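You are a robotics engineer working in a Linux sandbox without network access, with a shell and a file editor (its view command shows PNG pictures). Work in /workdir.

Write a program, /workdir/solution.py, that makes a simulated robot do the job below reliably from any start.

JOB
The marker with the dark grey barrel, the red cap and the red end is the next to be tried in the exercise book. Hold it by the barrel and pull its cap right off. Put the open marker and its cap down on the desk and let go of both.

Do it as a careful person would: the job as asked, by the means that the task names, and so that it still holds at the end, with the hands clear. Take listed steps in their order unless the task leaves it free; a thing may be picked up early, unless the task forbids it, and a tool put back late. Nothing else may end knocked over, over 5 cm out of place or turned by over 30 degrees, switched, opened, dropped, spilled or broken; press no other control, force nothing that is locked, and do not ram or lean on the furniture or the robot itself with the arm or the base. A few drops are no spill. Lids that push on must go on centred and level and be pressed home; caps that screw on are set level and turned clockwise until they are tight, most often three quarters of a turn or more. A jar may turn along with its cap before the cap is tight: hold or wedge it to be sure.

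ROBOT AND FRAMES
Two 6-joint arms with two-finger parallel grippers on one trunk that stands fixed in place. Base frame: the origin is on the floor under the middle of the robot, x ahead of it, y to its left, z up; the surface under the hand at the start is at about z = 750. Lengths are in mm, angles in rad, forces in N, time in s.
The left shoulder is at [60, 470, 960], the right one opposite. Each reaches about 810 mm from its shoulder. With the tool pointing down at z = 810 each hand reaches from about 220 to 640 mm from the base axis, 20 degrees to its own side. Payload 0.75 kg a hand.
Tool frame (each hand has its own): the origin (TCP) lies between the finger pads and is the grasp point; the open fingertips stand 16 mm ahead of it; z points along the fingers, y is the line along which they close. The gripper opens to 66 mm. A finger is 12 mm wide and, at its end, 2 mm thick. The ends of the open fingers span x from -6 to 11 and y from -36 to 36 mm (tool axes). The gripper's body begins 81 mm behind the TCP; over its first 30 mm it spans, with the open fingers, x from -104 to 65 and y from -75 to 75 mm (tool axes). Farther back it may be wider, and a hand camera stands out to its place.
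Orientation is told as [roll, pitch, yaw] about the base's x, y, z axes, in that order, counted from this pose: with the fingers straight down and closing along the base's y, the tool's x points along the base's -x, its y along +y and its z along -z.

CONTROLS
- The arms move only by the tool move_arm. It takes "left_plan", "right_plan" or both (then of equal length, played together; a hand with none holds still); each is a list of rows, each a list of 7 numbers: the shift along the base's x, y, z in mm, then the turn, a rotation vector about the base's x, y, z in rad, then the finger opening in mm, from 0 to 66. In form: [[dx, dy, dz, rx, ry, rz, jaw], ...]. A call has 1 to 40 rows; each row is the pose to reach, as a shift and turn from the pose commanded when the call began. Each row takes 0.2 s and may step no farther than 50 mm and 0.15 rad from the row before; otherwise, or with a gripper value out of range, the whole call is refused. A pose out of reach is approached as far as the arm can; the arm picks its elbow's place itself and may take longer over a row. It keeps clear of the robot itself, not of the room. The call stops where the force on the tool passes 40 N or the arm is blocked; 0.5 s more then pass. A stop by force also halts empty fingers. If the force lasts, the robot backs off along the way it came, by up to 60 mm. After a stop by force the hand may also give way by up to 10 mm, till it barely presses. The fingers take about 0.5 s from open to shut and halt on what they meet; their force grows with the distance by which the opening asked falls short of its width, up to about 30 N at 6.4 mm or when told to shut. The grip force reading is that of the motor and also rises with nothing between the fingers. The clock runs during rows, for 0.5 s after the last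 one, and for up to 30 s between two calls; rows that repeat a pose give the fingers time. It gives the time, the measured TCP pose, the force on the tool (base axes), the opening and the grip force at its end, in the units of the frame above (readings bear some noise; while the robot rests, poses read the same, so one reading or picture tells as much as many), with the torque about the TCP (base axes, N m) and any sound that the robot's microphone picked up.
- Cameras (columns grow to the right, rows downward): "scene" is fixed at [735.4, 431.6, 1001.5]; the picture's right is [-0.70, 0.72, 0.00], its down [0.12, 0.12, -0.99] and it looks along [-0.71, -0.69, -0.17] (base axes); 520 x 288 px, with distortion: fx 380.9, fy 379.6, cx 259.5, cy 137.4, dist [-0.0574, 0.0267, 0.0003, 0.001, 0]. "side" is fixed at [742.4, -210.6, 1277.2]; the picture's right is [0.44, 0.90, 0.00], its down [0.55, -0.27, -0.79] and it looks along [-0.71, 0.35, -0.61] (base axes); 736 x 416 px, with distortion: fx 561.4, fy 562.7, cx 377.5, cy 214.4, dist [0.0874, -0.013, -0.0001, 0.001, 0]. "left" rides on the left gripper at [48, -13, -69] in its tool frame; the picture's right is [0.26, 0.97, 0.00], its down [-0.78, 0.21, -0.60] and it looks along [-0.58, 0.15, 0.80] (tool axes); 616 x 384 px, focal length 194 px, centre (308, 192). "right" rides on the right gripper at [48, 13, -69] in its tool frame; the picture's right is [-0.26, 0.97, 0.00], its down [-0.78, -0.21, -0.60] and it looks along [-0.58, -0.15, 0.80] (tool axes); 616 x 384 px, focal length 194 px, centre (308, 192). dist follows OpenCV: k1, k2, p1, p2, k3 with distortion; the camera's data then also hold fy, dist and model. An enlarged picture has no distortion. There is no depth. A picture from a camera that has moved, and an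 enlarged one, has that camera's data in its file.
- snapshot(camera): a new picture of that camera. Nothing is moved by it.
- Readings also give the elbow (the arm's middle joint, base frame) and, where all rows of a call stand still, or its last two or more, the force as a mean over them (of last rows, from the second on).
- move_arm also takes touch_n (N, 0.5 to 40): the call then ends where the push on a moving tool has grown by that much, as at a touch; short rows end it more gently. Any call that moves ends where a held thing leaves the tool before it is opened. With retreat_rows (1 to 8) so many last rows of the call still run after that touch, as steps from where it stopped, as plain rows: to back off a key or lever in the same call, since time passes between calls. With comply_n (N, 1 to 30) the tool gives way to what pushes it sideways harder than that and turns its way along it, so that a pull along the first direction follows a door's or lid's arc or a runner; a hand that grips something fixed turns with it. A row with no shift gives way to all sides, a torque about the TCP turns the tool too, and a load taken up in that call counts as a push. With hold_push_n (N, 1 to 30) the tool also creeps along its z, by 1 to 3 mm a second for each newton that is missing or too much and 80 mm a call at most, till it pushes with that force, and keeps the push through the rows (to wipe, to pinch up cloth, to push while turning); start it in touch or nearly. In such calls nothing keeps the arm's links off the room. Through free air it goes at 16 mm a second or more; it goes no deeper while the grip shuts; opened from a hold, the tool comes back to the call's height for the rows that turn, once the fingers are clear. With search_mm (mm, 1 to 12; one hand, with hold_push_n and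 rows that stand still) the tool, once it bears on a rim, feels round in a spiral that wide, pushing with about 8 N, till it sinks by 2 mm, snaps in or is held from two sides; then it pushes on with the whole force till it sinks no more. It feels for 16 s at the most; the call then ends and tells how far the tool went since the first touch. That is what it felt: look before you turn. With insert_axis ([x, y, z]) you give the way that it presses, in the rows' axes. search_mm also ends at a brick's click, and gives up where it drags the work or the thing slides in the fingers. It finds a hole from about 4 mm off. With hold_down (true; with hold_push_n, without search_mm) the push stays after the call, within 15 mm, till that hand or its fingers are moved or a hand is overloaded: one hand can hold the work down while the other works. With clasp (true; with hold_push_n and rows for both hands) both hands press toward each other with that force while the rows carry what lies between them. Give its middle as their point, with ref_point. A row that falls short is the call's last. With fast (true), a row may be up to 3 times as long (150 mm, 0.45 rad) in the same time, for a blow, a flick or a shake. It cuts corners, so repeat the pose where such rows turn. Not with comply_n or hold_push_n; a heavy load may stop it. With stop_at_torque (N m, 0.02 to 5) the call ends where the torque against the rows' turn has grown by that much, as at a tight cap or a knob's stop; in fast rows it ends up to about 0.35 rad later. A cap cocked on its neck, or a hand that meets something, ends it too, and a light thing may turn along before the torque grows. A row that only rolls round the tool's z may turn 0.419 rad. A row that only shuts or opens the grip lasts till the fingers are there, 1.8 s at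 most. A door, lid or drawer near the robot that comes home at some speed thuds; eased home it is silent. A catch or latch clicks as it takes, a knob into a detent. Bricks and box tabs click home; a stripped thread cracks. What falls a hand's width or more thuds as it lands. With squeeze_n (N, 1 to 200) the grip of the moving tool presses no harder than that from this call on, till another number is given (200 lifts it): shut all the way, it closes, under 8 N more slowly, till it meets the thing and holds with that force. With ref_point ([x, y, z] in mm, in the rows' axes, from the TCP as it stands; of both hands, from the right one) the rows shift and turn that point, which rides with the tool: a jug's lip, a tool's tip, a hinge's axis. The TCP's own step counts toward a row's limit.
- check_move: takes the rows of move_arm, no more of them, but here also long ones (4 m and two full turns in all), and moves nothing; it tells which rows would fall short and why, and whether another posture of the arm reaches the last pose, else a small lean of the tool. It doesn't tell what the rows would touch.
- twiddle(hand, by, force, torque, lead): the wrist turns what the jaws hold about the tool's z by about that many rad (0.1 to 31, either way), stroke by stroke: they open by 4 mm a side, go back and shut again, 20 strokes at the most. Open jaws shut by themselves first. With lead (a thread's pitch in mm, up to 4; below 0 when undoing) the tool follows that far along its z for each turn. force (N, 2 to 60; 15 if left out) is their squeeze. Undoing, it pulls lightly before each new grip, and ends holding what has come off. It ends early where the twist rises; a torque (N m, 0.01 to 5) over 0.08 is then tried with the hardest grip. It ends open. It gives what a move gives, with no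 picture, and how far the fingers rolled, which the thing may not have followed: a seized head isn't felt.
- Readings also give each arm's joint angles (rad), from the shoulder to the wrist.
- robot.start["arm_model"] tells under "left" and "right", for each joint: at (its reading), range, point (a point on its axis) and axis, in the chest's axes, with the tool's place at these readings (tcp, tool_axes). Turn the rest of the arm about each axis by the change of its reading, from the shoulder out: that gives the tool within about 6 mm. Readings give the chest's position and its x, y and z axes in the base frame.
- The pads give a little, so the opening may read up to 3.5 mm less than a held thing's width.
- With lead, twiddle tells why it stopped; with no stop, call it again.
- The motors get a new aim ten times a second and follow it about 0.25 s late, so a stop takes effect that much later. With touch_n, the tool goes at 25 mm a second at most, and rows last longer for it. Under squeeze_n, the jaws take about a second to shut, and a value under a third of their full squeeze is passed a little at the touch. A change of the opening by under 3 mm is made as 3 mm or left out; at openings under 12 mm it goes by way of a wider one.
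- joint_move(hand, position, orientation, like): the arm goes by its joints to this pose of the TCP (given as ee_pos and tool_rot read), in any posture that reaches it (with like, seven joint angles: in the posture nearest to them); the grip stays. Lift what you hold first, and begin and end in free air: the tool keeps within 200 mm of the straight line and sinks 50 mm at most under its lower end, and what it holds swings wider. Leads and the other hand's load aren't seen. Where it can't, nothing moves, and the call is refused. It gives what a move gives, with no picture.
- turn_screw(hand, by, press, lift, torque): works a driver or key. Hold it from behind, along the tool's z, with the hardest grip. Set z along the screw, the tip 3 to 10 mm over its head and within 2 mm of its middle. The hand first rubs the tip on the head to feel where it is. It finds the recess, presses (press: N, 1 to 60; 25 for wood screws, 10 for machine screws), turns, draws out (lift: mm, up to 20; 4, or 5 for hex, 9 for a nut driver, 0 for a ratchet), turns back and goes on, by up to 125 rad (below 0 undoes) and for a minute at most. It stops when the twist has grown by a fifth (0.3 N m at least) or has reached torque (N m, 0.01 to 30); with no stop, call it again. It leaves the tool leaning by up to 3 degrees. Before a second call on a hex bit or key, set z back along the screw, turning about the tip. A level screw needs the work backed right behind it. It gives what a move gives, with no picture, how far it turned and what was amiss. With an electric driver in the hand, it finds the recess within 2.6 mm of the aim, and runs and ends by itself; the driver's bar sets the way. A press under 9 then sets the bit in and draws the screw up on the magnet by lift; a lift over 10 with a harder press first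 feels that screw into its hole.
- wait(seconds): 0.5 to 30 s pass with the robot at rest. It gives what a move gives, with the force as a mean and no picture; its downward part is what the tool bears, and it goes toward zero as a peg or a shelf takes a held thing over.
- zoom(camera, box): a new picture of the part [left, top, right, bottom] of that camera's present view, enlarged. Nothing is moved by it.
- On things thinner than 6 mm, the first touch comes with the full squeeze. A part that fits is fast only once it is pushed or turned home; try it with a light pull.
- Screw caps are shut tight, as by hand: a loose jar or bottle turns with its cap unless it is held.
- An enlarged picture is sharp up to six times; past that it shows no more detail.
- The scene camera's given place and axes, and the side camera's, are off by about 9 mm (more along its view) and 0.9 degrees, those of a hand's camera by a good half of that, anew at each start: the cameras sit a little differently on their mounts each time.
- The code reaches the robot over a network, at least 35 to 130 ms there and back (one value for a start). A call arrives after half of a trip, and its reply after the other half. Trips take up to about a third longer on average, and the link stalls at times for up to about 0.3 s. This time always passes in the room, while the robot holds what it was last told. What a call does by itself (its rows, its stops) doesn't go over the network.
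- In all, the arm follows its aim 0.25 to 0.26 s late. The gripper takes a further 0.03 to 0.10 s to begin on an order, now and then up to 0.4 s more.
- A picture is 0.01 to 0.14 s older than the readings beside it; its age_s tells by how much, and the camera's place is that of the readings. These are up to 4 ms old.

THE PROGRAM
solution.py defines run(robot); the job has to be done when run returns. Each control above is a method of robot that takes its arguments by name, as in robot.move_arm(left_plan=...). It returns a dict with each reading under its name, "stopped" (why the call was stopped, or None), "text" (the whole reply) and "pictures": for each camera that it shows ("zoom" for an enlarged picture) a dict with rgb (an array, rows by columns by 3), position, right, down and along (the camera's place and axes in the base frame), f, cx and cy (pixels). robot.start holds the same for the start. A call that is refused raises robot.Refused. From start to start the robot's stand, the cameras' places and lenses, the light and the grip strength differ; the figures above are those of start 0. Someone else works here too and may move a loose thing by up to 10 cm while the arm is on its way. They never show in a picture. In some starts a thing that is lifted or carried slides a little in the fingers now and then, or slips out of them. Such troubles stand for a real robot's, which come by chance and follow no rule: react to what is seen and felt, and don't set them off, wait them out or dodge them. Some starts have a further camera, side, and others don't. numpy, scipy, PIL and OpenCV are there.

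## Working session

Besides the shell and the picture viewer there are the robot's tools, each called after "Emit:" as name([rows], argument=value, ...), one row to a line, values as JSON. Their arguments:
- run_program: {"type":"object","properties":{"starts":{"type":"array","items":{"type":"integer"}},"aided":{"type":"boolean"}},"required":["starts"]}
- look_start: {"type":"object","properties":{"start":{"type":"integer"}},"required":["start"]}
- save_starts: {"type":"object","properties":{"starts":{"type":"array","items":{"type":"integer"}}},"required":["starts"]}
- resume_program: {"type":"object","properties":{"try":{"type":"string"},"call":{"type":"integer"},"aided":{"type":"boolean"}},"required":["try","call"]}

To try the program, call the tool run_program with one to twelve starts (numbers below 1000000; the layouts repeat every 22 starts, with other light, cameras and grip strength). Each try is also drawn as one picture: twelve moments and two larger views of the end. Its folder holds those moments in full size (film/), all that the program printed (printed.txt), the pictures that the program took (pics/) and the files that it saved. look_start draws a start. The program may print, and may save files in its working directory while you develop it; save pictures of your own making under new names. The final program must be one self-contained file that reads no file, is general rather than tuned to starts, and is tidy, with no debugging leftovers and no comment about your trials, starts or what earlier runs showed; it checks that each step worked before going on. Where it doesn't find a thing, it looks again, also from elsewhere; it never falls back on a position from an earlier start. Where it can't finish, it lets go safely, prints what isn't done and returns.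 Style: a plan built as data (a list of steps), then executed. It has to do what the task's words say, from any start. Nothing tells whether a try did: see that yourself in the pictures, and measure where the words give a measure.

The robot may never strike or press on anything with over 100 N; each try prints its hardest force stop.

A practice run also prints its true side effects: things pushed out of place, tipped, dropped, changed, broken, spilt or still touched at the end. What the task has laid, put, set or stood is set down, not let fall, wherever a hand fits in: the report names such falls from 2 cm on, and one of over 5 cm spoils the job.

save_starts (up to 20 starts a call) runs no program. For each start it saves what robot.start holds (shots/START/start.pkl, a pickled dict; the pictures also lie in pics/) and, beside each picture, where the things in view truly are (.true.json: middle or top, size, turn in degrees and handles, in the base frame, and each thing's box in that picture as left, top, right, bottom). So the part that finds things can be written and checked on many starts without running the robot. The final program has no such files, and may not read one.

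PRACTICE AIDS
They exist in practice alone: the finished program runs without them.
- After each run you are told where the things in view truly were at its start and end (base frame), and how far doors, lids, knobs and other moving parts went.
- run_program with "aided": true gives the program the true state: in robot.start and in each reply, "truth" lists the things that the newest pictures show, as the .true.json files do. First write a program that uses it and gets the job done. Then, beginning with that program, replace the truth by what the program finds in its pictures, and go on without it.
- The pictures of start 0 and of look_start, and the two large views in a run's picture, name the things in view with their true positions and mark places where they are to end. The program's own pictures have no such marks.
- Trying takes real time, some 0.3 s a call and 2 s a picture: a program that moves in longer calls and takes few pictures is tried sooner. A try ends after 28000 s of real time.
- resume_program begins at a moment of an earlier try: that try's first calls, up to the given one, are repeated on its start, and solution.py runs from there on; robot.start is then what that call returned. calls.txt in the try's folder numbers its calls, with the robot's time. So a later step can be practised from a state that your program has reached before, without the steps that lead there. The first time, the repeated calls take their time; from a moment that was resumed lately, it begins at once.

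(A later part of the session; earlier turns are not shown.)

```bash
cd /workdir; python3 -c "
import json,glob,pickle,numpy as np
allt={}
for i in range(40):
    d={}
    for f in glob.glob(f'shots/{i}/pics/*.true.json'):
        for t in json.load(open(f))['things']: d[t['name']]=t
    s=pickle.load(open(f'shots/{i}/start.pkl','rb'))
    m=d.get('red permanent marker');c=d.get('red permanent marker cap')
    print(i,len(s['pictures']),m['centre'],m['yaw'],c['centre'],[int(v) for v in s['left_ee_pos']+s['right_ee_pos']],s['pictures']['left']['rgb'].shape[:2],s['pictures']['left']['f'])
    for n,t in d.items():
        if 'size' in t: allt[n]=(np.array(t['centre'])-m['centre']).tolist(),t['size']
for n,v in allt.items(): print(n,v)
"
python3 -c "
import pickle,numpy as np,cv2
for cam in ['scene','side','left','right']:
    ims=[]
    for i in range(1,13):
        s=pickle.load(open(f'/workdir/shots/{i}/start.pkl','rb'))
        im=s['pictures'][cam]['rgb'] if cam in s['pictures'] else np.zeros((10,10,3),np.uint8)
        ims.append(cv2.resize(im,(480,290),interpolation=cv2.INTER_AREA))
    M=np.vstack([np.hstack(ims[r*3:r*3+3]) for r in range(4)])
    cv2.imwrite(f'/tmp/m_{cam}.png',M[...,::-1])
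"
```

```text
0 4 [388.0, 33.0, 758.0] -90.0 [395.0, 88.0, 759.0] [320, 151, 1017, 326, -136, 990] (384, 616) 194.3
1 4 [338.0, -17.0, 758.0] -90.0 [345.0, 38.0, 759.0] [330, 127, 1004, 371, -192, 1022] (384, 616) 194.3
2 4 [338.0, 33.0, 758.0] -90.0 [345.0, 88.0, 759.0] [361, 211, 1042, 392, -143, 949] (384, 616) 194.3
3 4 [388.0, 33.0, 758.0] -90.0 [395.0, 88.0, 759.0] [380, 173, 975, 280, -73, 964] (384, 616) 194.3
4 4 [338.0, -17.0, 758.0] -90.0 [345.0, 38.0, 759.0] [407, 92, 934, 402, -201, 985] (384, 616) 194.3
5 4 [338.0, 33.0, 758.0] -90.0 [345.0, 88.0, 759.0] [457, 275, 947, 332, -123, 992] (384, 616) 194.3
6 4 [388.0, 33.0, 758.0] -90.0 [395.0, 88.0, 759.0] [325, 140, 998, 342, -89, 976] (384, 616) 194.3
7 4 [338.0, -17.0, 758.0] -90.0 [345.0, 38.0, 759.0] [342, 86, 1003, 383, -226, 978] (384, 616) 194.3
8 4 [338.0, 33.0, 758.0] -90.0 [345.0, 88.0, 759.0] [397, 210, 982, 341, -92, 915] (384, 616) 194.3
9 4 [388.0, 33.0, 758.0] -90.0 [395.0, 88.0, 759.0] [383, 225, 999, 390, -149, 963] (384, 616) 194.3
10 4 [338.0, -17.0, 758.0] -90.0 [345.0, 38.0, 759.0] [341, 90, 976, 437, -240, 956] (384, 616) 194.3
11 4 [338.0, 33.0, 758.0] -90.0 [345.0, 88.0, 759.0] [328, 132, 1017, 330, -126, 1030] (384, 616) 194.3
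12 4 [338.0, -17.0, 758.0] -90.0 [345.0, 38.0, 759.0] [341, 93, 1023, 370, -194, 1000] (384, 616) 194.3
13 4 [338.0, 33.0, 758.0] -90.0 [345.0, 88.0, 759.0] [375, 184, 993, 339, -100, 1036] (384, 616) 194.3
14 4 [338.0, -17.0, 758.0] -90.0 [345.0, 38.0, 759.0] [397, 128, 950, 325, -140, 998] (384, 616) 194.3
15 4 [338.0, 33.0, 758.0] -90.0 [345.0, 88.0, 759.0] [371, 191, 977, 334, -116, 1033] (384, 616) 194.3
16 4 [338.0, -17.0, 758.0] -90.0 [345.0, 38.0, 759.0] [336, 112, 1031, 435, -248, 970] (384, 616) 194.3
17 4 [338.0, 33.0, 758.0] -90.0 [345.0, 88.0, 759.0] [327, 133, 996, 326, -137, 998] (384, 616) 194.3
18 4 [338.0, 33.0, 758.0] -90.0 [345.0, 88.0, 759.0] [380, 228, 939, 332, -120, 1011] (384, 616) 194.3
19 4 [338.0, 33.0, 758.0] -90.0 [345.0, 88.0, 759.0] [392, 213, 1019, 338, -101, 1017] (384, 616) 194.3
20 4 [338.0, 33.0, 758.0] -90.0 [345.0, 88.0, 759.0] [362, 208, 1029, 336, -110, 1033] (384, 616) 194.3
21 4 [338.0, 33.0, 758.0] -90.0 [345.0, 88.0, 759.0] [385, 161, 972, 399, -120, 961] (384, 616) 194.3
22 4 [388.0, 33.0, 758.0] -90.0 [395.0, 88.0, 759.0] [327, 136, 1040, 279, -76, 1034] (384, 616) 194.3
23 4 [338.0, -17.0, 758.0] -90.0 [345.0, 38.0, 759.0] [340, 98, 976, 379, -172, 957] (384, 616) 194.3
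24 4 [338.0, 33.0, 758.0] -90.0 [345.0, 88.0, 759.0] [367, 201, 1031, 379, -176, 963] (384, 616) 194.3
25 4 [388.0, 33.0, 758.0] -90.0 [395.0, 88.0, 759.0] [373, 189, 993, 397, -130, 971] (384, 616) 194.3
26 4 [338.0, -17.0, 758.0] -90.0 [345.0, 38.0, 759.0] [343, 86, 1008, 358, -216, 974] (384, 616) 194.3
27 4 [338.0, 33.0, 758.0] -90.0 [345.0, 88.0, 759.0] [442, 258, 976, 341, -92, 1001] (384, 616) 194.3
28 4 [388.0, 33.0, 758.0] -90.0 [395.0, 88.0, 759.0] [439, 272, 939, 327, -134, 1032] (384, 616) 194.3
29 4 [338.0, -17.0, 758.0] -90.0 [345.0, 38.0, 759.0] [385, 159, 972, 405, -231, 1001] (384, 616) 194.3
30 4 [338.0, 33.0, 758.0] -90.0 [345.0, 88.0, 759.0] [381, 171, 979, 333, -120, 1022] (384, 616) 194.3
31 4 [388.0, 33.0, 758.0] -90.0 [395.0, 88.0, 759.0] [381, 172, 956, 333, -118, 981] (384, 616) 194.3
32 4 [338.0, -17.0, 758.0] -90.0 [345.0, 38.0, 759.0] [341, 94, 1015, 325, -138, 1021] (384, 616) 194.3
33 4 [338.0, 33.0, 758.0] -90.0 [345.0, 88.0, 759.0] [439, 259, 975, 329, -129, 1026] (384, 616) 194.3
34 4 [338.0, -17.0, 758.0] -90.0 [345.0, 38.0, 759.0] [328, 132, 1027, 419, -237, 939] (384, 616) 194.3
35 4 [338.0, 33.0, 758.0] -90.0 [345.0, 88.0, 759.0] [381, 171, 957, 392, -144, 962] (384, 616) 194.3
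36 4 [338.0, -17.0, 758.0] -90.0 [345.0, 38.0, 759.0] [400, 121, 944, 380, -174, 997] (384, 616) 194.3
37 4 [338.0, 33.0, 758.0] -90.0 [345.0, 88.0, 759.0] [383, 166, 960, 340, -98, 1028] (384, 616) 194.3
38 4 [338.0, -17.0, 758.0] -90.0 [345.0, 38.0, 759.0] [404, 105, 948, 362, -207, 1026] (384, 616) 194.3
39 4 [338.0, 33.0, 758.0] -90.0 [345.0, 88.0, 759.0] [370, 192, 955, 402, -112, 943] (384, 616) 194.3
red permanent marker ([0.0, 0.0, 0.0], [15.0, 15.0, 127.0])
red permanent marker cap ([7.0, 55.0, 1.0], [17.0, 15.0, 42.0])
exercise book ([219.0, -74.0, -6.0], [142.0, 214.0, 4.0])
desk scale ([218.0, 347.0, 1.0], [156.0, 196.0, 19.0])
game controller ([324.0, -270.0, 10.0], [74.0, 141.0, 36.0])
charging pad ([112.0, -518.0, -4.0], [150.0, 140.0, 9.0])
blue big-tank marker ([410.0, -65.0, 1.0], [18.0, 18.0, 120.0])
blue big-tank marker cap ([400.0, -13.0, 2.0], [20.0, 19.0, 39.0])
navy felt pen ([424.0, -42.0, -3.0], [10.0, 10.0, 129.0])
blue refillable marker cap ([428.0, -32.0, 12.0], [20.0, 19.0, 39.0])
black gel pen cap ([385.0, 259.0, -2.0], [12.0, 10.0, 34.0])
navy felt pen cap ([415.0, 14.0, -3.0], [10.0, 10.0, 30.0])
clear gel pen cap ([395.0, 278.0, -2.0], [12.0, 10.0, 34.0])
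clear gel pen ([435.0, 330.0, -3.0], [9.0, 9.0, 136.0])
black gel pen ([437.0, 346.0, -3.0], [9.0, 9.0, 136.0])
worn flip chart marker ([466.0, 245.0, 13.0], [15.0, 15.0, 128.0])
blue refillable marker ([442.0, -82.0, 7.0], [18.0, 18.0, 120.0])
pink felt pen cap ([423.0, 49.0, -3.0], [10.0, 10.0, 30.0])
sky blue art marker cap ([441.0, 47.0, 0.0], [17.0, 17.0, 36.0])
```

View /tmp/m_side.png

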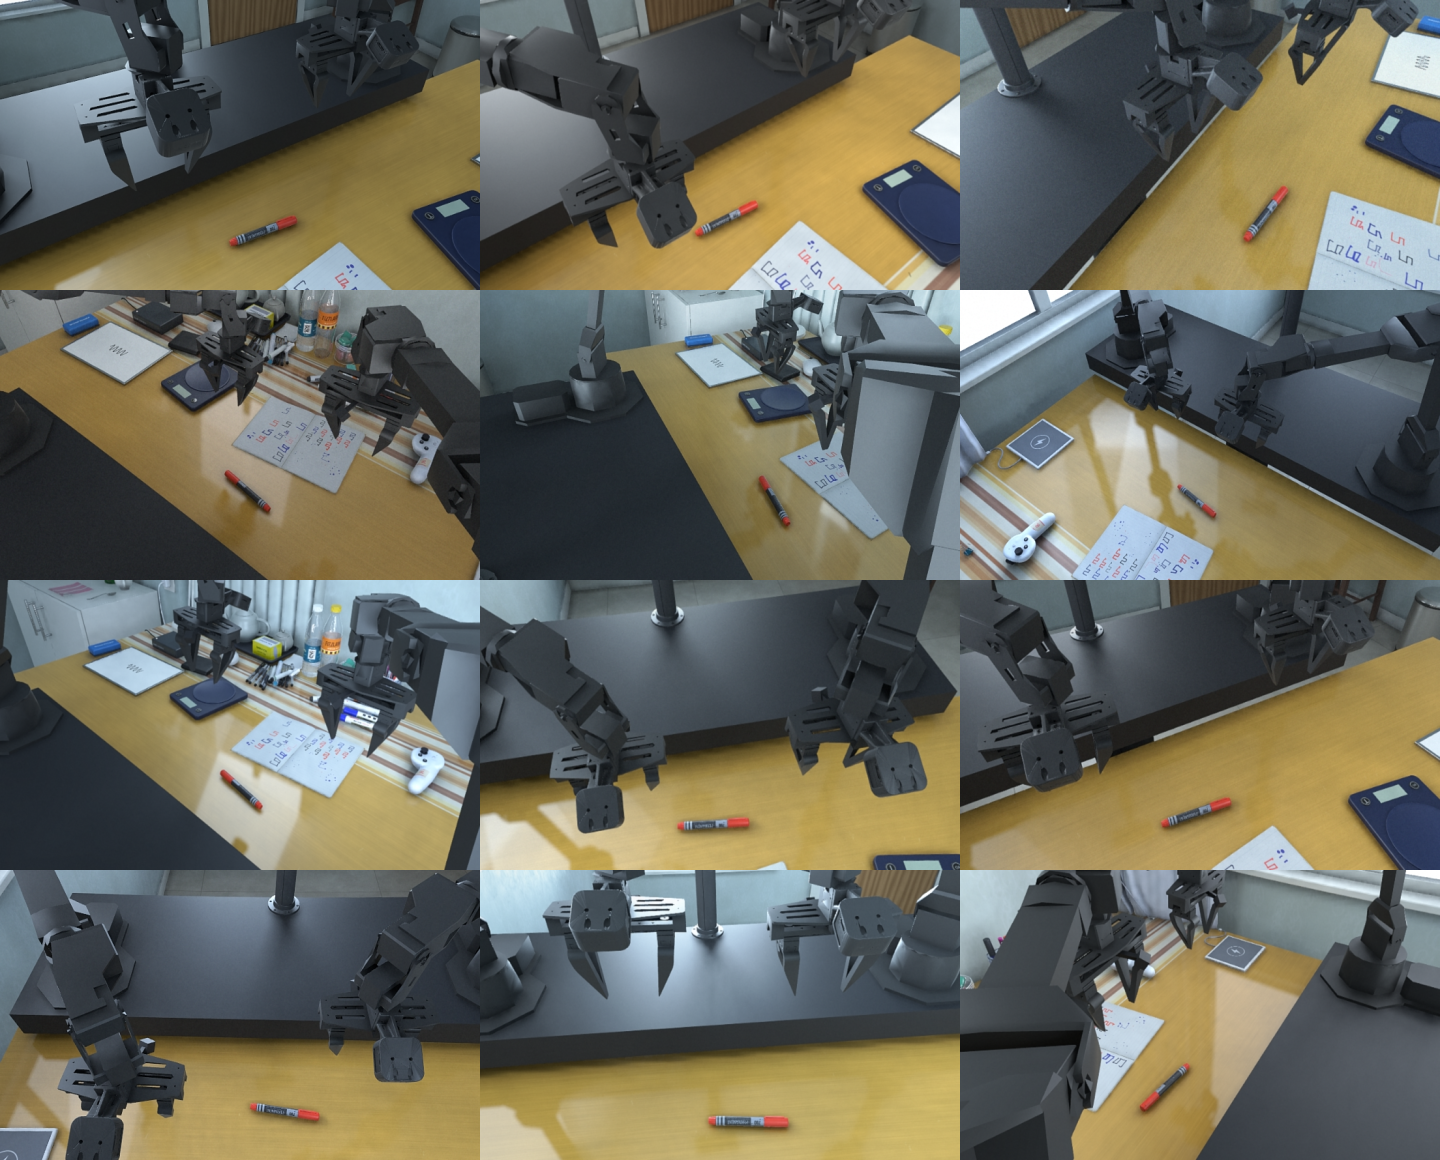

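View /tmp/m_right.png

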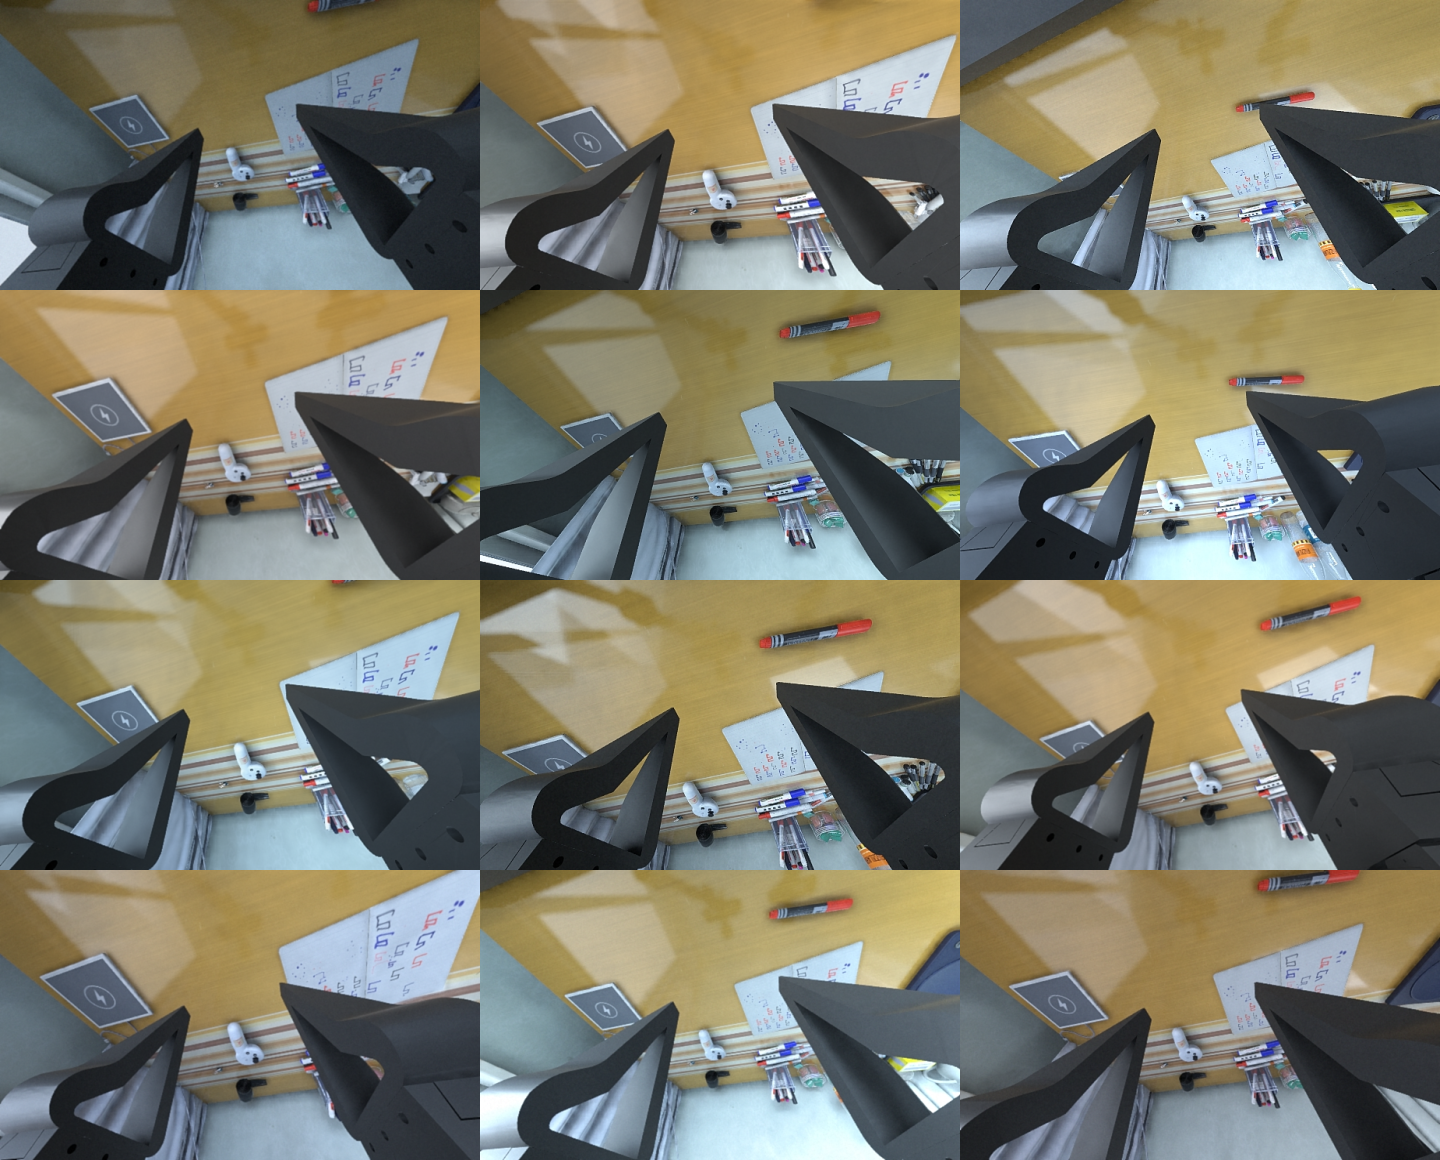

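```bash
cd /workdir; python3 -c "
import pickle,numpy as np,cv2
from scipy.spatial.transform import Rotation as Ro
np.set_printoptions(precision=2,suppress=True,linewidth=200)
R0=np.diag([-1.,1,-1])
for i in range(0,40,2):
    s=pickle.load(open(f'shots/{i}/start.pkl','rb'))
    o=[]
    for h in ['left','right']:
        R=Ro.from_euler('xyz',s[h+'_tool_rot']).as_matrix()@R0
        p=s['pictures'][h]
        o+=[(R.T@(p['position']-s[h+'_ee_pos'])).round(),R.T@p['along'],p['f']]
    print(i,*o,s['pictures']['scene']['position'].round(),s['pictures']['scene']['f'], s['arm_model']['left']['point'][1])
ims=[]
for i in range(1,13):
    s=pickle.load(open(f'/workdir/shots/{i}/start.pkl','rb'))
    ims.append(cv2.resize(s['pictures']['scene']['rgb'],(400,222),interpolation=cv2.INTER_AREA))
M=np.vstack([np.hstack(ims[r*3:r*3+3]) for r in range(4)])
cv2.imwrite(f'/tmp/m_scene.png',M[...,::-1])
import json
ims=[]
for i,c in [(8,'side'),(11,'side'),(8,'right'),(5,'right')]:
    s=pickle.load(open(f'/workdir/shots/{i}/start.pkl','rb'))
    T=json.load(open(f'shots/{i}/pics/000_{c}.true.json'))['things']
    b=[t['box'] for t in T if t['name']=='red permanent marker'][0]
    cx,cy=(b[0]+b[2])//2+15,(b[1]+b[3])//2
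    ims.append(cv2.resize(cv2.getRectSubPix(s['pictures'][c]['rgb'],(170,70),(cx,cy)),None,fx=3.5,fy=3.5,interpolation=cv2.INTER_CUBIC))
cv2.imwrite('/tmp/a.png',np.vstack([np.hstack(ims[:2]),np.hstack(ims[2:])])[...,::-1])
"
```

```text
0 [ 48. -13. -70.] [-0.58  0.15  0.8 ] 194.3 [ 48.  14. -70.] [-0.58 -0.15  0.8 ] 194.3 [ 735.  432. 1002.] 380.9 [60.0, 470.0, 0.0]
2 [ 48. -13. -69.] [-0.58  0.15  0.8 ] 194.3 [ 47.  12. -70.] [-0.58 -0.15  0.8 ] 194.3 [-257.  476. 1103.] 380.9 [60.0, 470.0, 0.0]
4 [ 48. -12. -69.] [-0.58  0.15  0.8 ] 194.3 [ 48.  14. -70.] [-0.58 -0.15  0.8 ] 194.3 [-165.  448. 1050.] 380.9 [60.0, 470.0, 0.0]
6 [ 48. -13. -69.] [-0.58  0.15  0.8 ] 194.3 [ 48.  13. -70.] [-0.58 -0.15  0.8 ] 194.3 [ 889.  -86. 1034.] 380.9 [60.0, 470.0, 0.0]
8 [ 48. -12. -69.] [-0.57  0.15  0.8 ] 194.3 [ 48.  14. -70.] [-0.57 -0.15  0.8 ] 194.3 [-150. -458. 1062.] 380.9 [60.0, 470.0, 0.0]
10 [ 47. -13. -69.] [-0.58  0.15  0.8 ] 194.3 [ 47.  13. -69.] [-0.58 -0.15  0.8 ] 194.3 [  73.  548. 1118.] 380.9 [60.0, 470.0, 0.0]
12 [ 48. -13. -69.] [-0.58  0.15  0.8 ] 194.3 [ 48.  14. -70.] [-0.58 -0.15  0.8 ] 194.3 [ 728.  358. 1016.] 380.9 [60.0, 470.0, 0.0]
14 [ 44. -12. -64.] [-0.58  0.15  0.8 ] 194.3 [ 47.  12. -69.] [-0.58 -0.15  0.8 ] 194.3 [ 664. -485. 1017.] 380.9 [60.0, 470.0, 0.0]
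16 [ 47. -12. -69.] [-0.58  0.15  0.8 ] 194.3 [ 47.  13. -70.] [-0.58 -0.15  0.8 ] 194.3 [ 339.  589. 1121.] 380.9 [60.0, 470.0, 0.0]
18 [ 48. -12. -69.] [-0.58  0.15  0.8 ] 194.3 [ 47.  13. -69.] [-0.58 -0.15  0.8 ] 194.3 [-204.  526. 1075.] 380.9 [60.0, 470.0, 0.0]
20 [ 48. -12. -69.] [-0.58  0.15  0.8 ] 194.3 [ 47.  13. -69.] [-0.58 -0.15  0.8 ] 194.3 [ 816. -249. 1043.] 380.9 [60.0, 470.0, 0.0]
22 [ 47. -12. -70.] [-0.58  0.15  0.8 ] 194.3 [ 47.  13. -70.] [-0.58 -0.15  0.8 ] 194.3 [ 886.  147. 1046.] 380.9 [60.0, 470.0, 0.0]
24 [ 48. -13. -69.] [-0.58  0.15  0.8 ] 194.3 [ 49.  13. -70.] [-0.58 -0.15  0.8 ] 194.3 [-220.  501. 1128.] 380.9 [60.0, 470.0, 0.0]
26 [ 48. -12. -70.] [-0.58  0.15  0.8 ] 194.3 [ 47.  14. -70.] [-0.58 -0.15  0.8 ] 194.3 [ 777.  231. 1093.] 380.9 [60.0, 470.0, 0.0]
28 [ 48. -13. -69.] [-0.58  0.15  0.8 ] 194.3 [ 48.  12. -69.] [-0.58 -0.15  0.8 ] 194.3 [ 920.  294. 1064.] 380.9 [60.0, 470.0, 0.0]
30 [ 48. -12. -69.] [-0.58  0.15  0.8 ] 194.3 [ 48.  13. -69.] [-0.58 -0.15  0.8 ] 194.3 [-216.  427. 1159.] 380.9 [60.0, 470.0, 0.0]
32 [ 47. -13. -69.] [-0.58  0.16  0.8 ] 194.3 [ 47.  13. -70.] [-0.58 -0.15  0.8 ] 194.3 [ 610. -480. 1131.] 380.9 [60.0, 470.0, 0.0]
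34 [ 48. -13. -69.] [-0.58  0.15  0.8 ] 194.3 [ 47.  12. -70.] [-0.58 -0.15  0.8 ] 194.3 [-169.  428. 1146.] 380.9 [60.0, 470.0, 0.0]
36 [ 48. -13. -69.] [-0.58  0.15  0.8 ] 194.3 [ 47.  13. -70.] [-0.58 -0.15  0.8 ] 194.3 [ 819.  179. 1144.] 380.9 [60.0, 470.0, 0.0]
38 [ 48. -13. -70.] [-0.58  0.15  0.8 ] 194.3 [ 47.  12. -69.] [-0.58 -0.15  0.8 ] 194.3 [ 806. -357. 1098.] 380.9 [60.0, 470.0, 0.0]
```

View /tmp/m_scene.png

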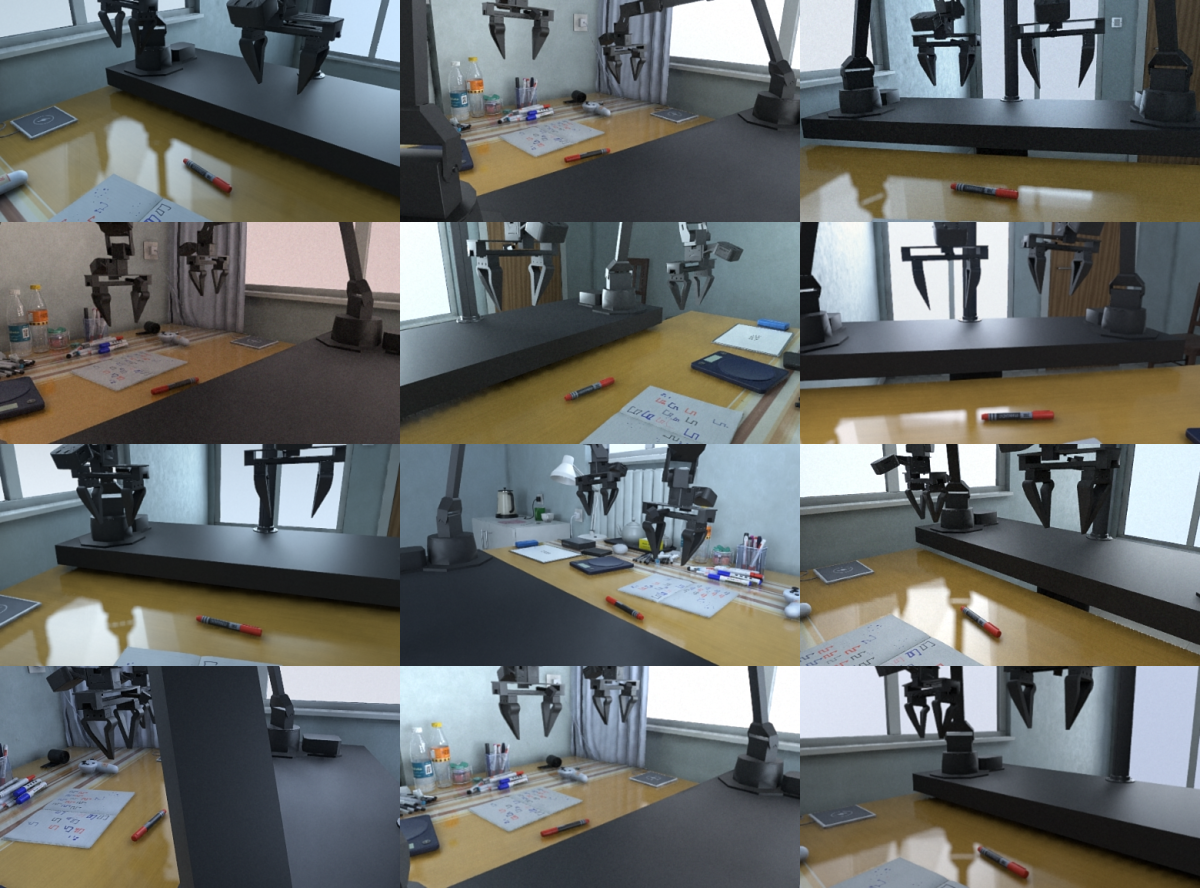

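View /tmp/a.png

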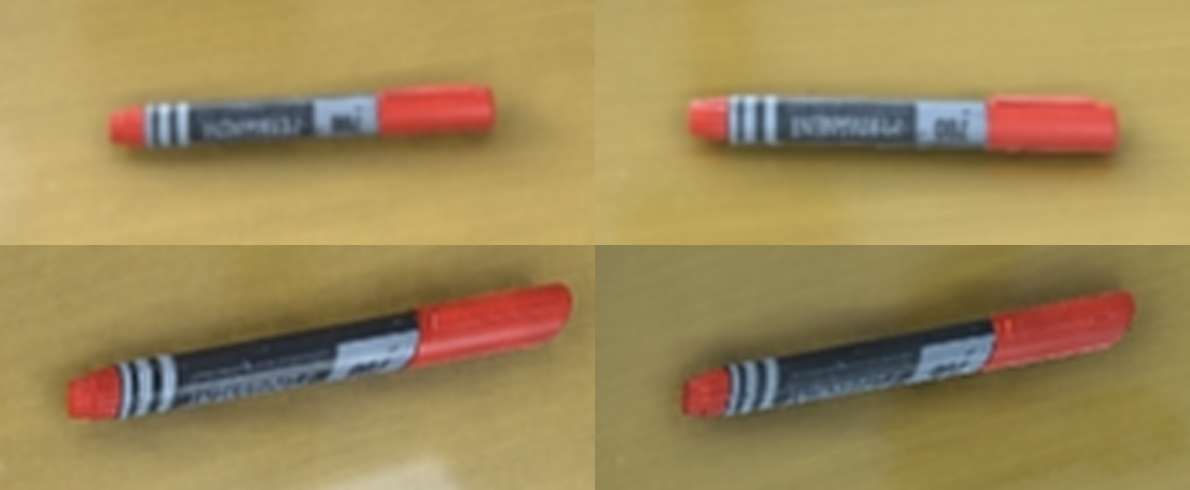

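```bash
mkdir -p /workdir/dev; cd /workdir; cat > dev/base.py <<'EOF'
import numpy as np, pickle, time
from scipy.spatial.transform import Rotation as Ro
np.set_printoptions(precision=2,suppress=True,linewidth=200)
R0=np.diag([-1.,1,-1])
def pose(r,h): return np.array(r[h+'_ee_pos'],float), Ro.from_euler('xyz',r[h+'_tool_rot']).as_matrix()@R0
def grip_rot(inward,tilt):
    u=np.array([inward[0],inward[1],0.]);u/=np.linalg.norm(u);up=np.array([0,0,1.])
    z=np.sin(tilt)*u-np.cos(tilt)*up; x=np.cos(tilt)*u+np.sin(tilt)*up
    return np.column_stack([x,np.cross(z,x),z])
class Bot:
    def __init__(s,robot):
        s.robot=robot;s.r=robot.start;s.jaw={'left':66,'right':66};s.log=[]
    def rows(s,goals,step=40,rstep=.13,hold=0):
        d={}
        for h,(p,R) in goals.items():
            p0,Rc=pose(s.r,h)
            d[h]=(np.zeros(3) if p is None else np.asarray(p)-p0, np.zeros(3) if R is None else Ro.from_matrix(R@Rc.T).as_rotvec())
        return s.rel(d,step,rstep,hold)
    def rel(s,d,step=40,rstep=.13,hold=0):
        n=max(1,*[int(np.ceil(max(np.linalg.norm(a)/step,np.linalg.norm(b)/rstep))) for a,b in d.values()])
        return {h+'_plan':[[*map(float,np.asarray(a)*min(1,k/n)),*map(float,np.asarray(b)*min(1,k/n)),s.jaw[h]] for k in range(1,n+1+hold)] for h,(a,b) in d.items()}
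    def call(s,tag,rows,**kw):
        s.r=r=s.robot.move_arm(**rows,**kw)
        s.log.append((tag,{k:v for k,v in r.items() if k!='pictures'}))
        print(tag,'t',r['time'],'stop',r['stopped'],list(r.get('pictures',{})))
        for h in ('left','right'):
            if h+'_plan' in rows: print('   ',h,r[h+'_ee_pos'],r[h+'_tool_rot'],'F',r[h+'_wrist_force'],'w',r[h+'_width'],r[h+'_grip_force'])
        return r
    def go(s,tag,goals,step=40,rstep=.13,hold=0,**kw): return s.call(tag,s.rows(goals,step,rstep,hold),**kw)
    def by(s,tag,d,step=40,hold=0,**kw): return s.call(tag,s.rel({h:(np.array(v,float),np.zeros(3)) for h,v in d.items()},step,.13,hold),**kw)
    def snap(s,cam,name=None):
        r=s.robot.snapshot(camera=cam); p=r['pictures'][cam]
        s.log.append(('snap '+cam+' '+str(name),dict(r,state={k:v for k,v in s.r.items() if k!='pictures'})))
        return p
    def save(s): pickle.dump(s.log,open('log.pkl','wb'))
EOF
cat dev/base.py > solution.py; cat >> solution.py <<'EOF'
def run(robot):
    b=Bot(robot)
    T={t['name']:t for t in robot.start['truth']} if isinstance(robot.start['truth'],list) else robot.start['truth']
    print(type(robot.start['truth']), list(T)[:5])
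    m=np.array(T['red permanent marker']['centre']);c=np.array(T['red permanent marker cap']['centre'])
    u=c-m;u[2]=0;u/=np.linalg.norm(u)
    tilt=np.radians(25)
    RR=grip_rot(u,tilt);RL=grip_rot(-u,tilt)
    pr=m-15*u;pl=c.copy()
    r=b.go('hover',{'right':(pr-40*u+[0,0,120],RR),'left':(pl+40*u+[0,0,120],RL)})
    print(r['text'])
    b.go('hover2',{'right':(pr-40*u+[0,0,120],RR),'left':(pl+40*u+[0,0,120],RL)})
    for cam in ('left','right','side','scene'): b.snap(cam)
    for tl in (0,10,20,25,30,35):
      for sep in (50,70,90,110,140):
        mid=(pr+pl)/2+[0,0,10]
        rows=b.rows({'right':(mid-u*sep/2,grip_rot(u,np.radians(tl))),'left':(mid+u*sep/2,grip_rot(-u,np.radians(tl)))},step=1000,rstep=10)
        r=robot.check_move(**rows)
        print(tl,sep,r['text'][:300].replace('\n',' | '), [k for k in r if k not in('text',)] if tl==0 and sep==50 else '')
    b.go('low',{'right':(pr-10*u+[0,0,50],RR),'left':(pl+10*u+[0,0,50],RL)})
    b.go('low2',{'right':(pr-10*u+[0,0,50],RR),'left':(pl+10*u+[0,0,50],RL)})
    for cam in ('left','right','side','scene'): b.snap(cam)
    r=robot.zoom(camera='right',box=[208,92,408,292]); print(r['text'],{k:(v if k!='rgb' else v.shape) for k,v in r['pictures']['zoom'].items()})
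    b.save()
EOF
```

```text
(no output)
```

Emit:
run_program(starts=[1], aided=true)

```text
start 1: the program ran to its end; ended at 8 s after 43 calls; force stops 0; side effects: none; picture: runs/003_start1/film.png
truly, at the start (base frame, mm): red permanent marker middle [338.0, -17.0, 758.0], turned -90.0 degrees; red permanent marker cap middle [345.0, 38.0, 759.0], turned -89.0 degrees; scale tare key middle [473.0, 285.0, 766.0], slid to -0.0 (shut 0.0, open 2.0); exercise book's left page middle [539.0, 49.0, 754.0], its own corners [[427.0, 104.0, 753.0], [444.0, -33.0, 752.0], [652.0, -6.0, 752.0], [635.0, 130.0, 756.0]], 100% lying open; exercise book cover middle [540.0, 47.0, 752.0], turned to 0.0 degrees (shut 180.0, open 0.0); exercise book's right page middle [557.0, -90.0, 754.0], its own corners [[444.0, -35.0, 752.0], [461.0, -171.0, 754.0], [670.0, -145.0, 753.0], [652.0, -8.0, 752.0]], 100% lying open; exercise book middle [557.0, -91.0, 752.0], turned -83.0 degrees; desk scale middle [556.0, 330.0, 759.0], turned -98.0 degrees; scale power key middle [488.0, 396.0, 766.0], slid to -0.0 (shut 0.0, open 2.0); game controller middle [662.0, -287.0, 768.0], turned -90.0 degrees; charging pad middle [450.0, -535.0, 754.0], turned -90.0 degrees
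truly, at the end (base frame, mm): red permanent marker middle [338.0, -17.0, 758.0], turned -90.0 degrees; red permanent marker cap middle [345.0, 38.0, 759.0], turned -89.0 degrees; exercise book's left page middle [539.0, 49.0, 754.0], its own corners [[427.0, 104.0, 753.0], [444.0, -33.0, 752.0], [652.0, -6.0, 752.0], [635.0, 130.0, 756.0]], 100% lying open; exercise book cover middle [540.0, 47.0, 752.0], turned to 0.0 degrees (shut 180.0, open 0.0); exercise book middle [557.0, -91.0, 752.0], turned -83.0 degrees; exercise book's right page middle [557.0, -90.0, 754.0], its own corners [[444.0, -35.0, 752.0], [461.0, -171.0, 754.0], [670.0, -145.0, 753.0], [652.0, -8.0, 752.0]], 100% lying open; scale tare key middle [473.0, 285.0, 766.0], slid to -0.0 (shut 0.0, open 2.0); desk scale middle [556.0, 330.0, 759.0], turned -98.0 degrees; scale power key middle [488.0, 396.0, 766.0], slid to -0.0 (shut 0.0, open 2.0); game controller middle [662.0, -287.0, 768.0], turned -90.0 degrees
truly, parts that move: scale tare key slides from 0 (shut) to 2 (open) mm: -0 at the start, -0 to -0 on the way, -0 at the end; exercise book cover turns from 180 (shut) to 0 (open) degrees: 0 at the start, 0 to 0 on the way, 0 at the end; scale power key slides from 0 (shut) to 2 (open) mm: -0 at the start, -0 to -0 on the way, -0 at the end
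-0.32, 0.21, 0.17]
right_width: 66.1
right_grip_force: 0.1
right_joint angles: [0.883, 0.333, 0.0, 1.785, 0.33, 0.688, 2.354]
right_elbow: [158.2, -351.1, 1224.1]
left joints allow a turn about the tool's z of: [5.061, -1.047]
right joints allow a turn about the tool's z of: [0.698, -5.411]
chest position: [0.1, 0.1, 960.1]
chest axes: [[1.0, 0.0, 0.0], [0.0, 1.0, 0.0], [0.0, 0.0, 1.0]]
hover2 t 4.1 stop None []
    left [349.8, 76.8, 879.7] [-0.002, 0.438, 1.452] F [0.4, -1.5, 5.5] w 66.1 0.0
    right [329.7, -70.6, 878.2] [-0.004, 0.433, -1.709] F [0.8, 1.6, 6.0] w 66.1 0.0
0 50 left hand would fall short: row 1 (row 1: the arm would meet the other arm; short by 21.0 mm and 0.07 rad; another posture of the arm reaches the last pose) | right hand would fall short: row 1 (row 1: the arm would meet the other arm; short by 11.0 mm and 0.035 rad; another posture of the arm reaches ['stopped', 'left hand would fall short', 'right hand would fall short', 'truth', 'pictures']
0 70 every row is in reach 
0 90 every row is in reach 
0 110 every row is in reach 
0 140 every row is in reach 
10 50 every row is in reach 
10 70 every row is in reach 
10 90 every row is in reach 
10 110 every row is in reach 
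10 140 every row is in reach 
20 50 every row is in reach 
20 70 every row is in reach 
20 90 every row is in reach 
20 110 every row is in reach 
20 140 every row is in reach 
25 50 every row is in reach 
25 70 every row is in reach 
25 90 every row is in reach 
25 110 every row is in reach 
25 140 every row is in reach 
30 50 every row is in reach 
30 70 every row is in reach 
30 90 every row is in reach 
30 110 every row is in reach 
30 140 every row is in reach 
35 50 every row is in reach 
35 70 every row is in reach 
35 90 every row is in reach 
35 110 every row is in reach 
35 140 every row is in reach 
low t 6.8 stop None []
    left [343.8, 53.1, 806.3] [0.012, 0.431, 1.45] F [-9.0, 10.6, 5.0] w 66.1 0.1
    right [331.3, -47.5, 804.1] [-0.005, 0.426, -1.703] F [-7.4, -9.6, 5.2] w 66.1 0.0
low2 t 7.5 stop None []
    left [347.4, 47.3, 807.6] [0.002, 0.44, 1.447] F [-9.5, 12.1, 3.3] w 66.1 0.0
    right [335.9, -39.9, 807.1] [0.002, 0.44, -1.695] F [-8.5, -11.4, 3.7] w 66.1 0.1
1.92 times; it has an f, cx and cy of its own {'position': array([351.1, -27.6, 890.6]), 'right': array([ 0.93, -0.35, -0.11]), 'down': array([-0.32, -0.92,  0.21]), 'along': array([-0.17, -0.16, -0.97]), 'f': 373.1, 'cx': 308.0, 'cy': 192.0, 'age_s': 0.128, 'rgb': (384, 616, 3)}
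```

```bash
cd /workdir; ls runs/003_start1 runs/003_start1/pics runs/003_start1/film; head -24 runs/003_start1/printed.txt; python3 -c "
import cv2,glob,numpy as np
fs=sorted(glob.glob('runs/003_start1/pics/*.png'));print(fs)
fs=[f for f in fs if '000_' not in f][:8]
ims=[cv2.resize(cv2.imread(f),(616,384)) for f in fs]
o=[0,1,4,5,6,7]
ims=[ims[i] for i in o]
cv2.imwrite('/tmp/a.png',np.vstack([np.hstack(ims[i:i+2]) for i in range(0,6,2)]))
"
```

```text
runs/003_start1:
calls.txt
film
film.png
log.pkl
pics
printed.txt
solution.py

runs/003_start1/film:
00_0s.png
01_0s.png
02_4s.png
03_4s.png
04_4s.png
05_4s.png
06_8s.png
07_8s.png
08_8s.png
09_8s.png
10_8s.png
11_8s.png

runs/003_start1/pics:
000_left.json
000_left.png
000_right.json
000_right.png
000_scene.json
000_scene.png
000_side.json
000_side.png
003_left.json
003_left.png
004_right.json
004_right.png
005_side.json
005_side.png
006_scene.json
006_scene.png
039_left.json
039_left.png
040_right.json
040_right.png
041_side.json
041_side.png
042_scene.json
042_scene.png
043_zoom.json
043_zoom.png
<class 'list'> ['red permanent marker', 'red permanent marker cap', 'scale tare key', "exercise book's left page", 'exercise book cover']
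hover t 3.4 stop None []
    left [350.1, 78.8, 886.1] [-0.014, 0.41, 1.438] F [1.7, -2.7, 6.5] w 66.1 0.1
    right [333.3, -73.2, 885.2] [0.014, 0.415, -1.689] F [2.0, 1.3, 6.8] w 66.1 0.1
time: 3.4
left_ee_pos: [350.1, 78.8, 886.1]
left_tool_rot: [-0.014, 0.41, 1.438]
left_wrist_force: [1.7, -2.7, 6.5]
left_torque: [0.31, 0.19, -0.25]
left_width: 66.1
left_grip_force: 0.1
left_joint angles: [0.808, 0.389, 0.0, 1.689, 0.422, 0.831, 1.998]
left_elbow: [176.9, 348.1, 1214.9]
right_ee_pos: [333.3, -73.2, 885.2]
right_tool_rot: [0.014, 0.415, -1.689]
right_wrist_force: [2.0, 1.3, 6.8]
right_torque: [-0.32, 0.21, 0.17]
right_width: 66.1
right_grip_force: 0.1
right_joint angles: [0.883, 0.333, 0.0, 1.785, 0.33, 0.688, 2.354]
right_elbow: [158.2, -351.1, 1224.1]
left joints allow a turn about the tool's z of: [5.061, -1.047]
right joints allow a turn about the tool's z of: [0.698, -5.411]
chest position: [0.1, 0.1, 960.1]
['runs/003_start1/pics/000_left.png', 'runs/003_start1/pics/000_right.png', 'runs/003_start1/pics/000_scene.png', 'runs/003_start1/pics/000_side.png', 'runs/003_start1/pics/003_left.png', 'runs/003_start1/pics/004_right.png', 'runs/003_start1/pics/005_side.png', 'runs/003_start1/pics/006_scene.png', 'runs/003_start1/pics/039_left.png', 'runs/003_start1/pics/040_right.png', 'runs/003_start1/pics/041_side.png', 'runs/003_start1/pics/042_scene.png', 'runs/003_start1/pics/043_zoom.png']
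```

View /tmp/a.png

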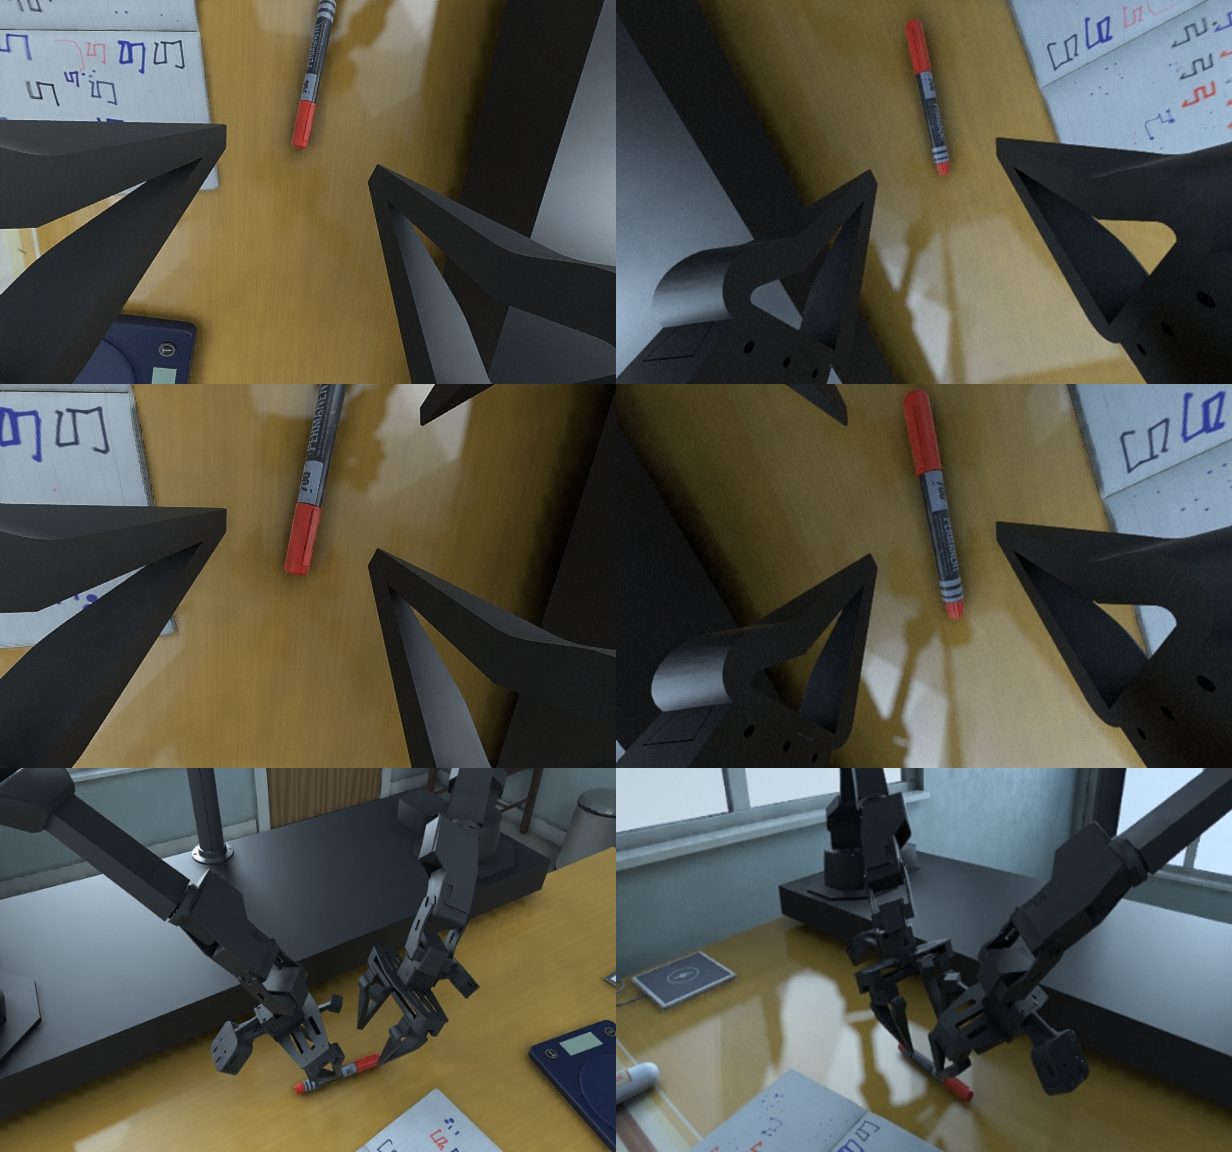

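```bash
cd /workdir; cat dev/base.py > solution.py; cat >> solution.py <<'EOF'
def tr(r):
    print('      truth',[(t['name'][-6:],t['centre'],t.get('tilt'),t.get('yaw')) for t in r['truth'] if t['name'].startswith('red perm')])
def run(robot):
    b=Bot(robot)
    T={t['name']:t for t in robot.start['truth']}
    m=np.array(T['red permanent marker']['centre']);c=np.array(T['red permanent marker cap']['centre'])
    u=c-m;u[2]=0;u/=np.linalg.norm(u)
    tilt=np.radians(15)
    RR=grip_rot(u,tilt);RL=grip_rot(-u,tilt)
    pr=m-20*u;pl=c+3*u
    b.go('hover',{'right':(pr-40*u+[0,0,120],RR),'left':(pl+40*u+[0,0,120],RL)})
    for w in (66,45,30,15,0):
        b.jaw={'left':w,'right':w}
        b.by('jaw',{'right':(0,0,0),'left':(0,0,0)},hold=2)
        b.snap('left',w);b.snap('right',w)
    b.jaw={'left':36,'right':36}
    for k in range(3): b.go('low',{'right':(pr+[0,0,35],RR),'left':(pl+[0,0,35],RL)})
    for cam in ('left','right','side'): b.snap(cam)
    for k in range(10):
        r=b.by('down',{'right':(0,0,-4)})
    b.by('up',{'right':(0,0,12)})
    r=b.by('touch',{'left':(0,0,-45)},step=3,touch_n=4);print(r['text'][:300])
    for cam in ('left','right','side'): b.snap(cam)
    b.jaw['right']=0
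    b.by('close',{'right':(0,0,0)});tr(b.snap('right') and b.log[-1][1])
    b.jaw['left']=0
    b.by('close',{'left':(0,0,0)});tr(b.snap('left') and b.log[-1][1])
    b.by('lift',{'right':(0,0,30),'left':(0,0,30)},step=10);tr(b.snap('side') and b.log[-1][1])
    for k in range(8):
        r=b.by('pull',{'right':-4*u,'left':4*u});tr(b.snap('right') and b.log[-1][1])
    for cam in ('left','right','side','scene'): b.snap(cam)
    b.save()
EOF
```

```text
(no output)
```

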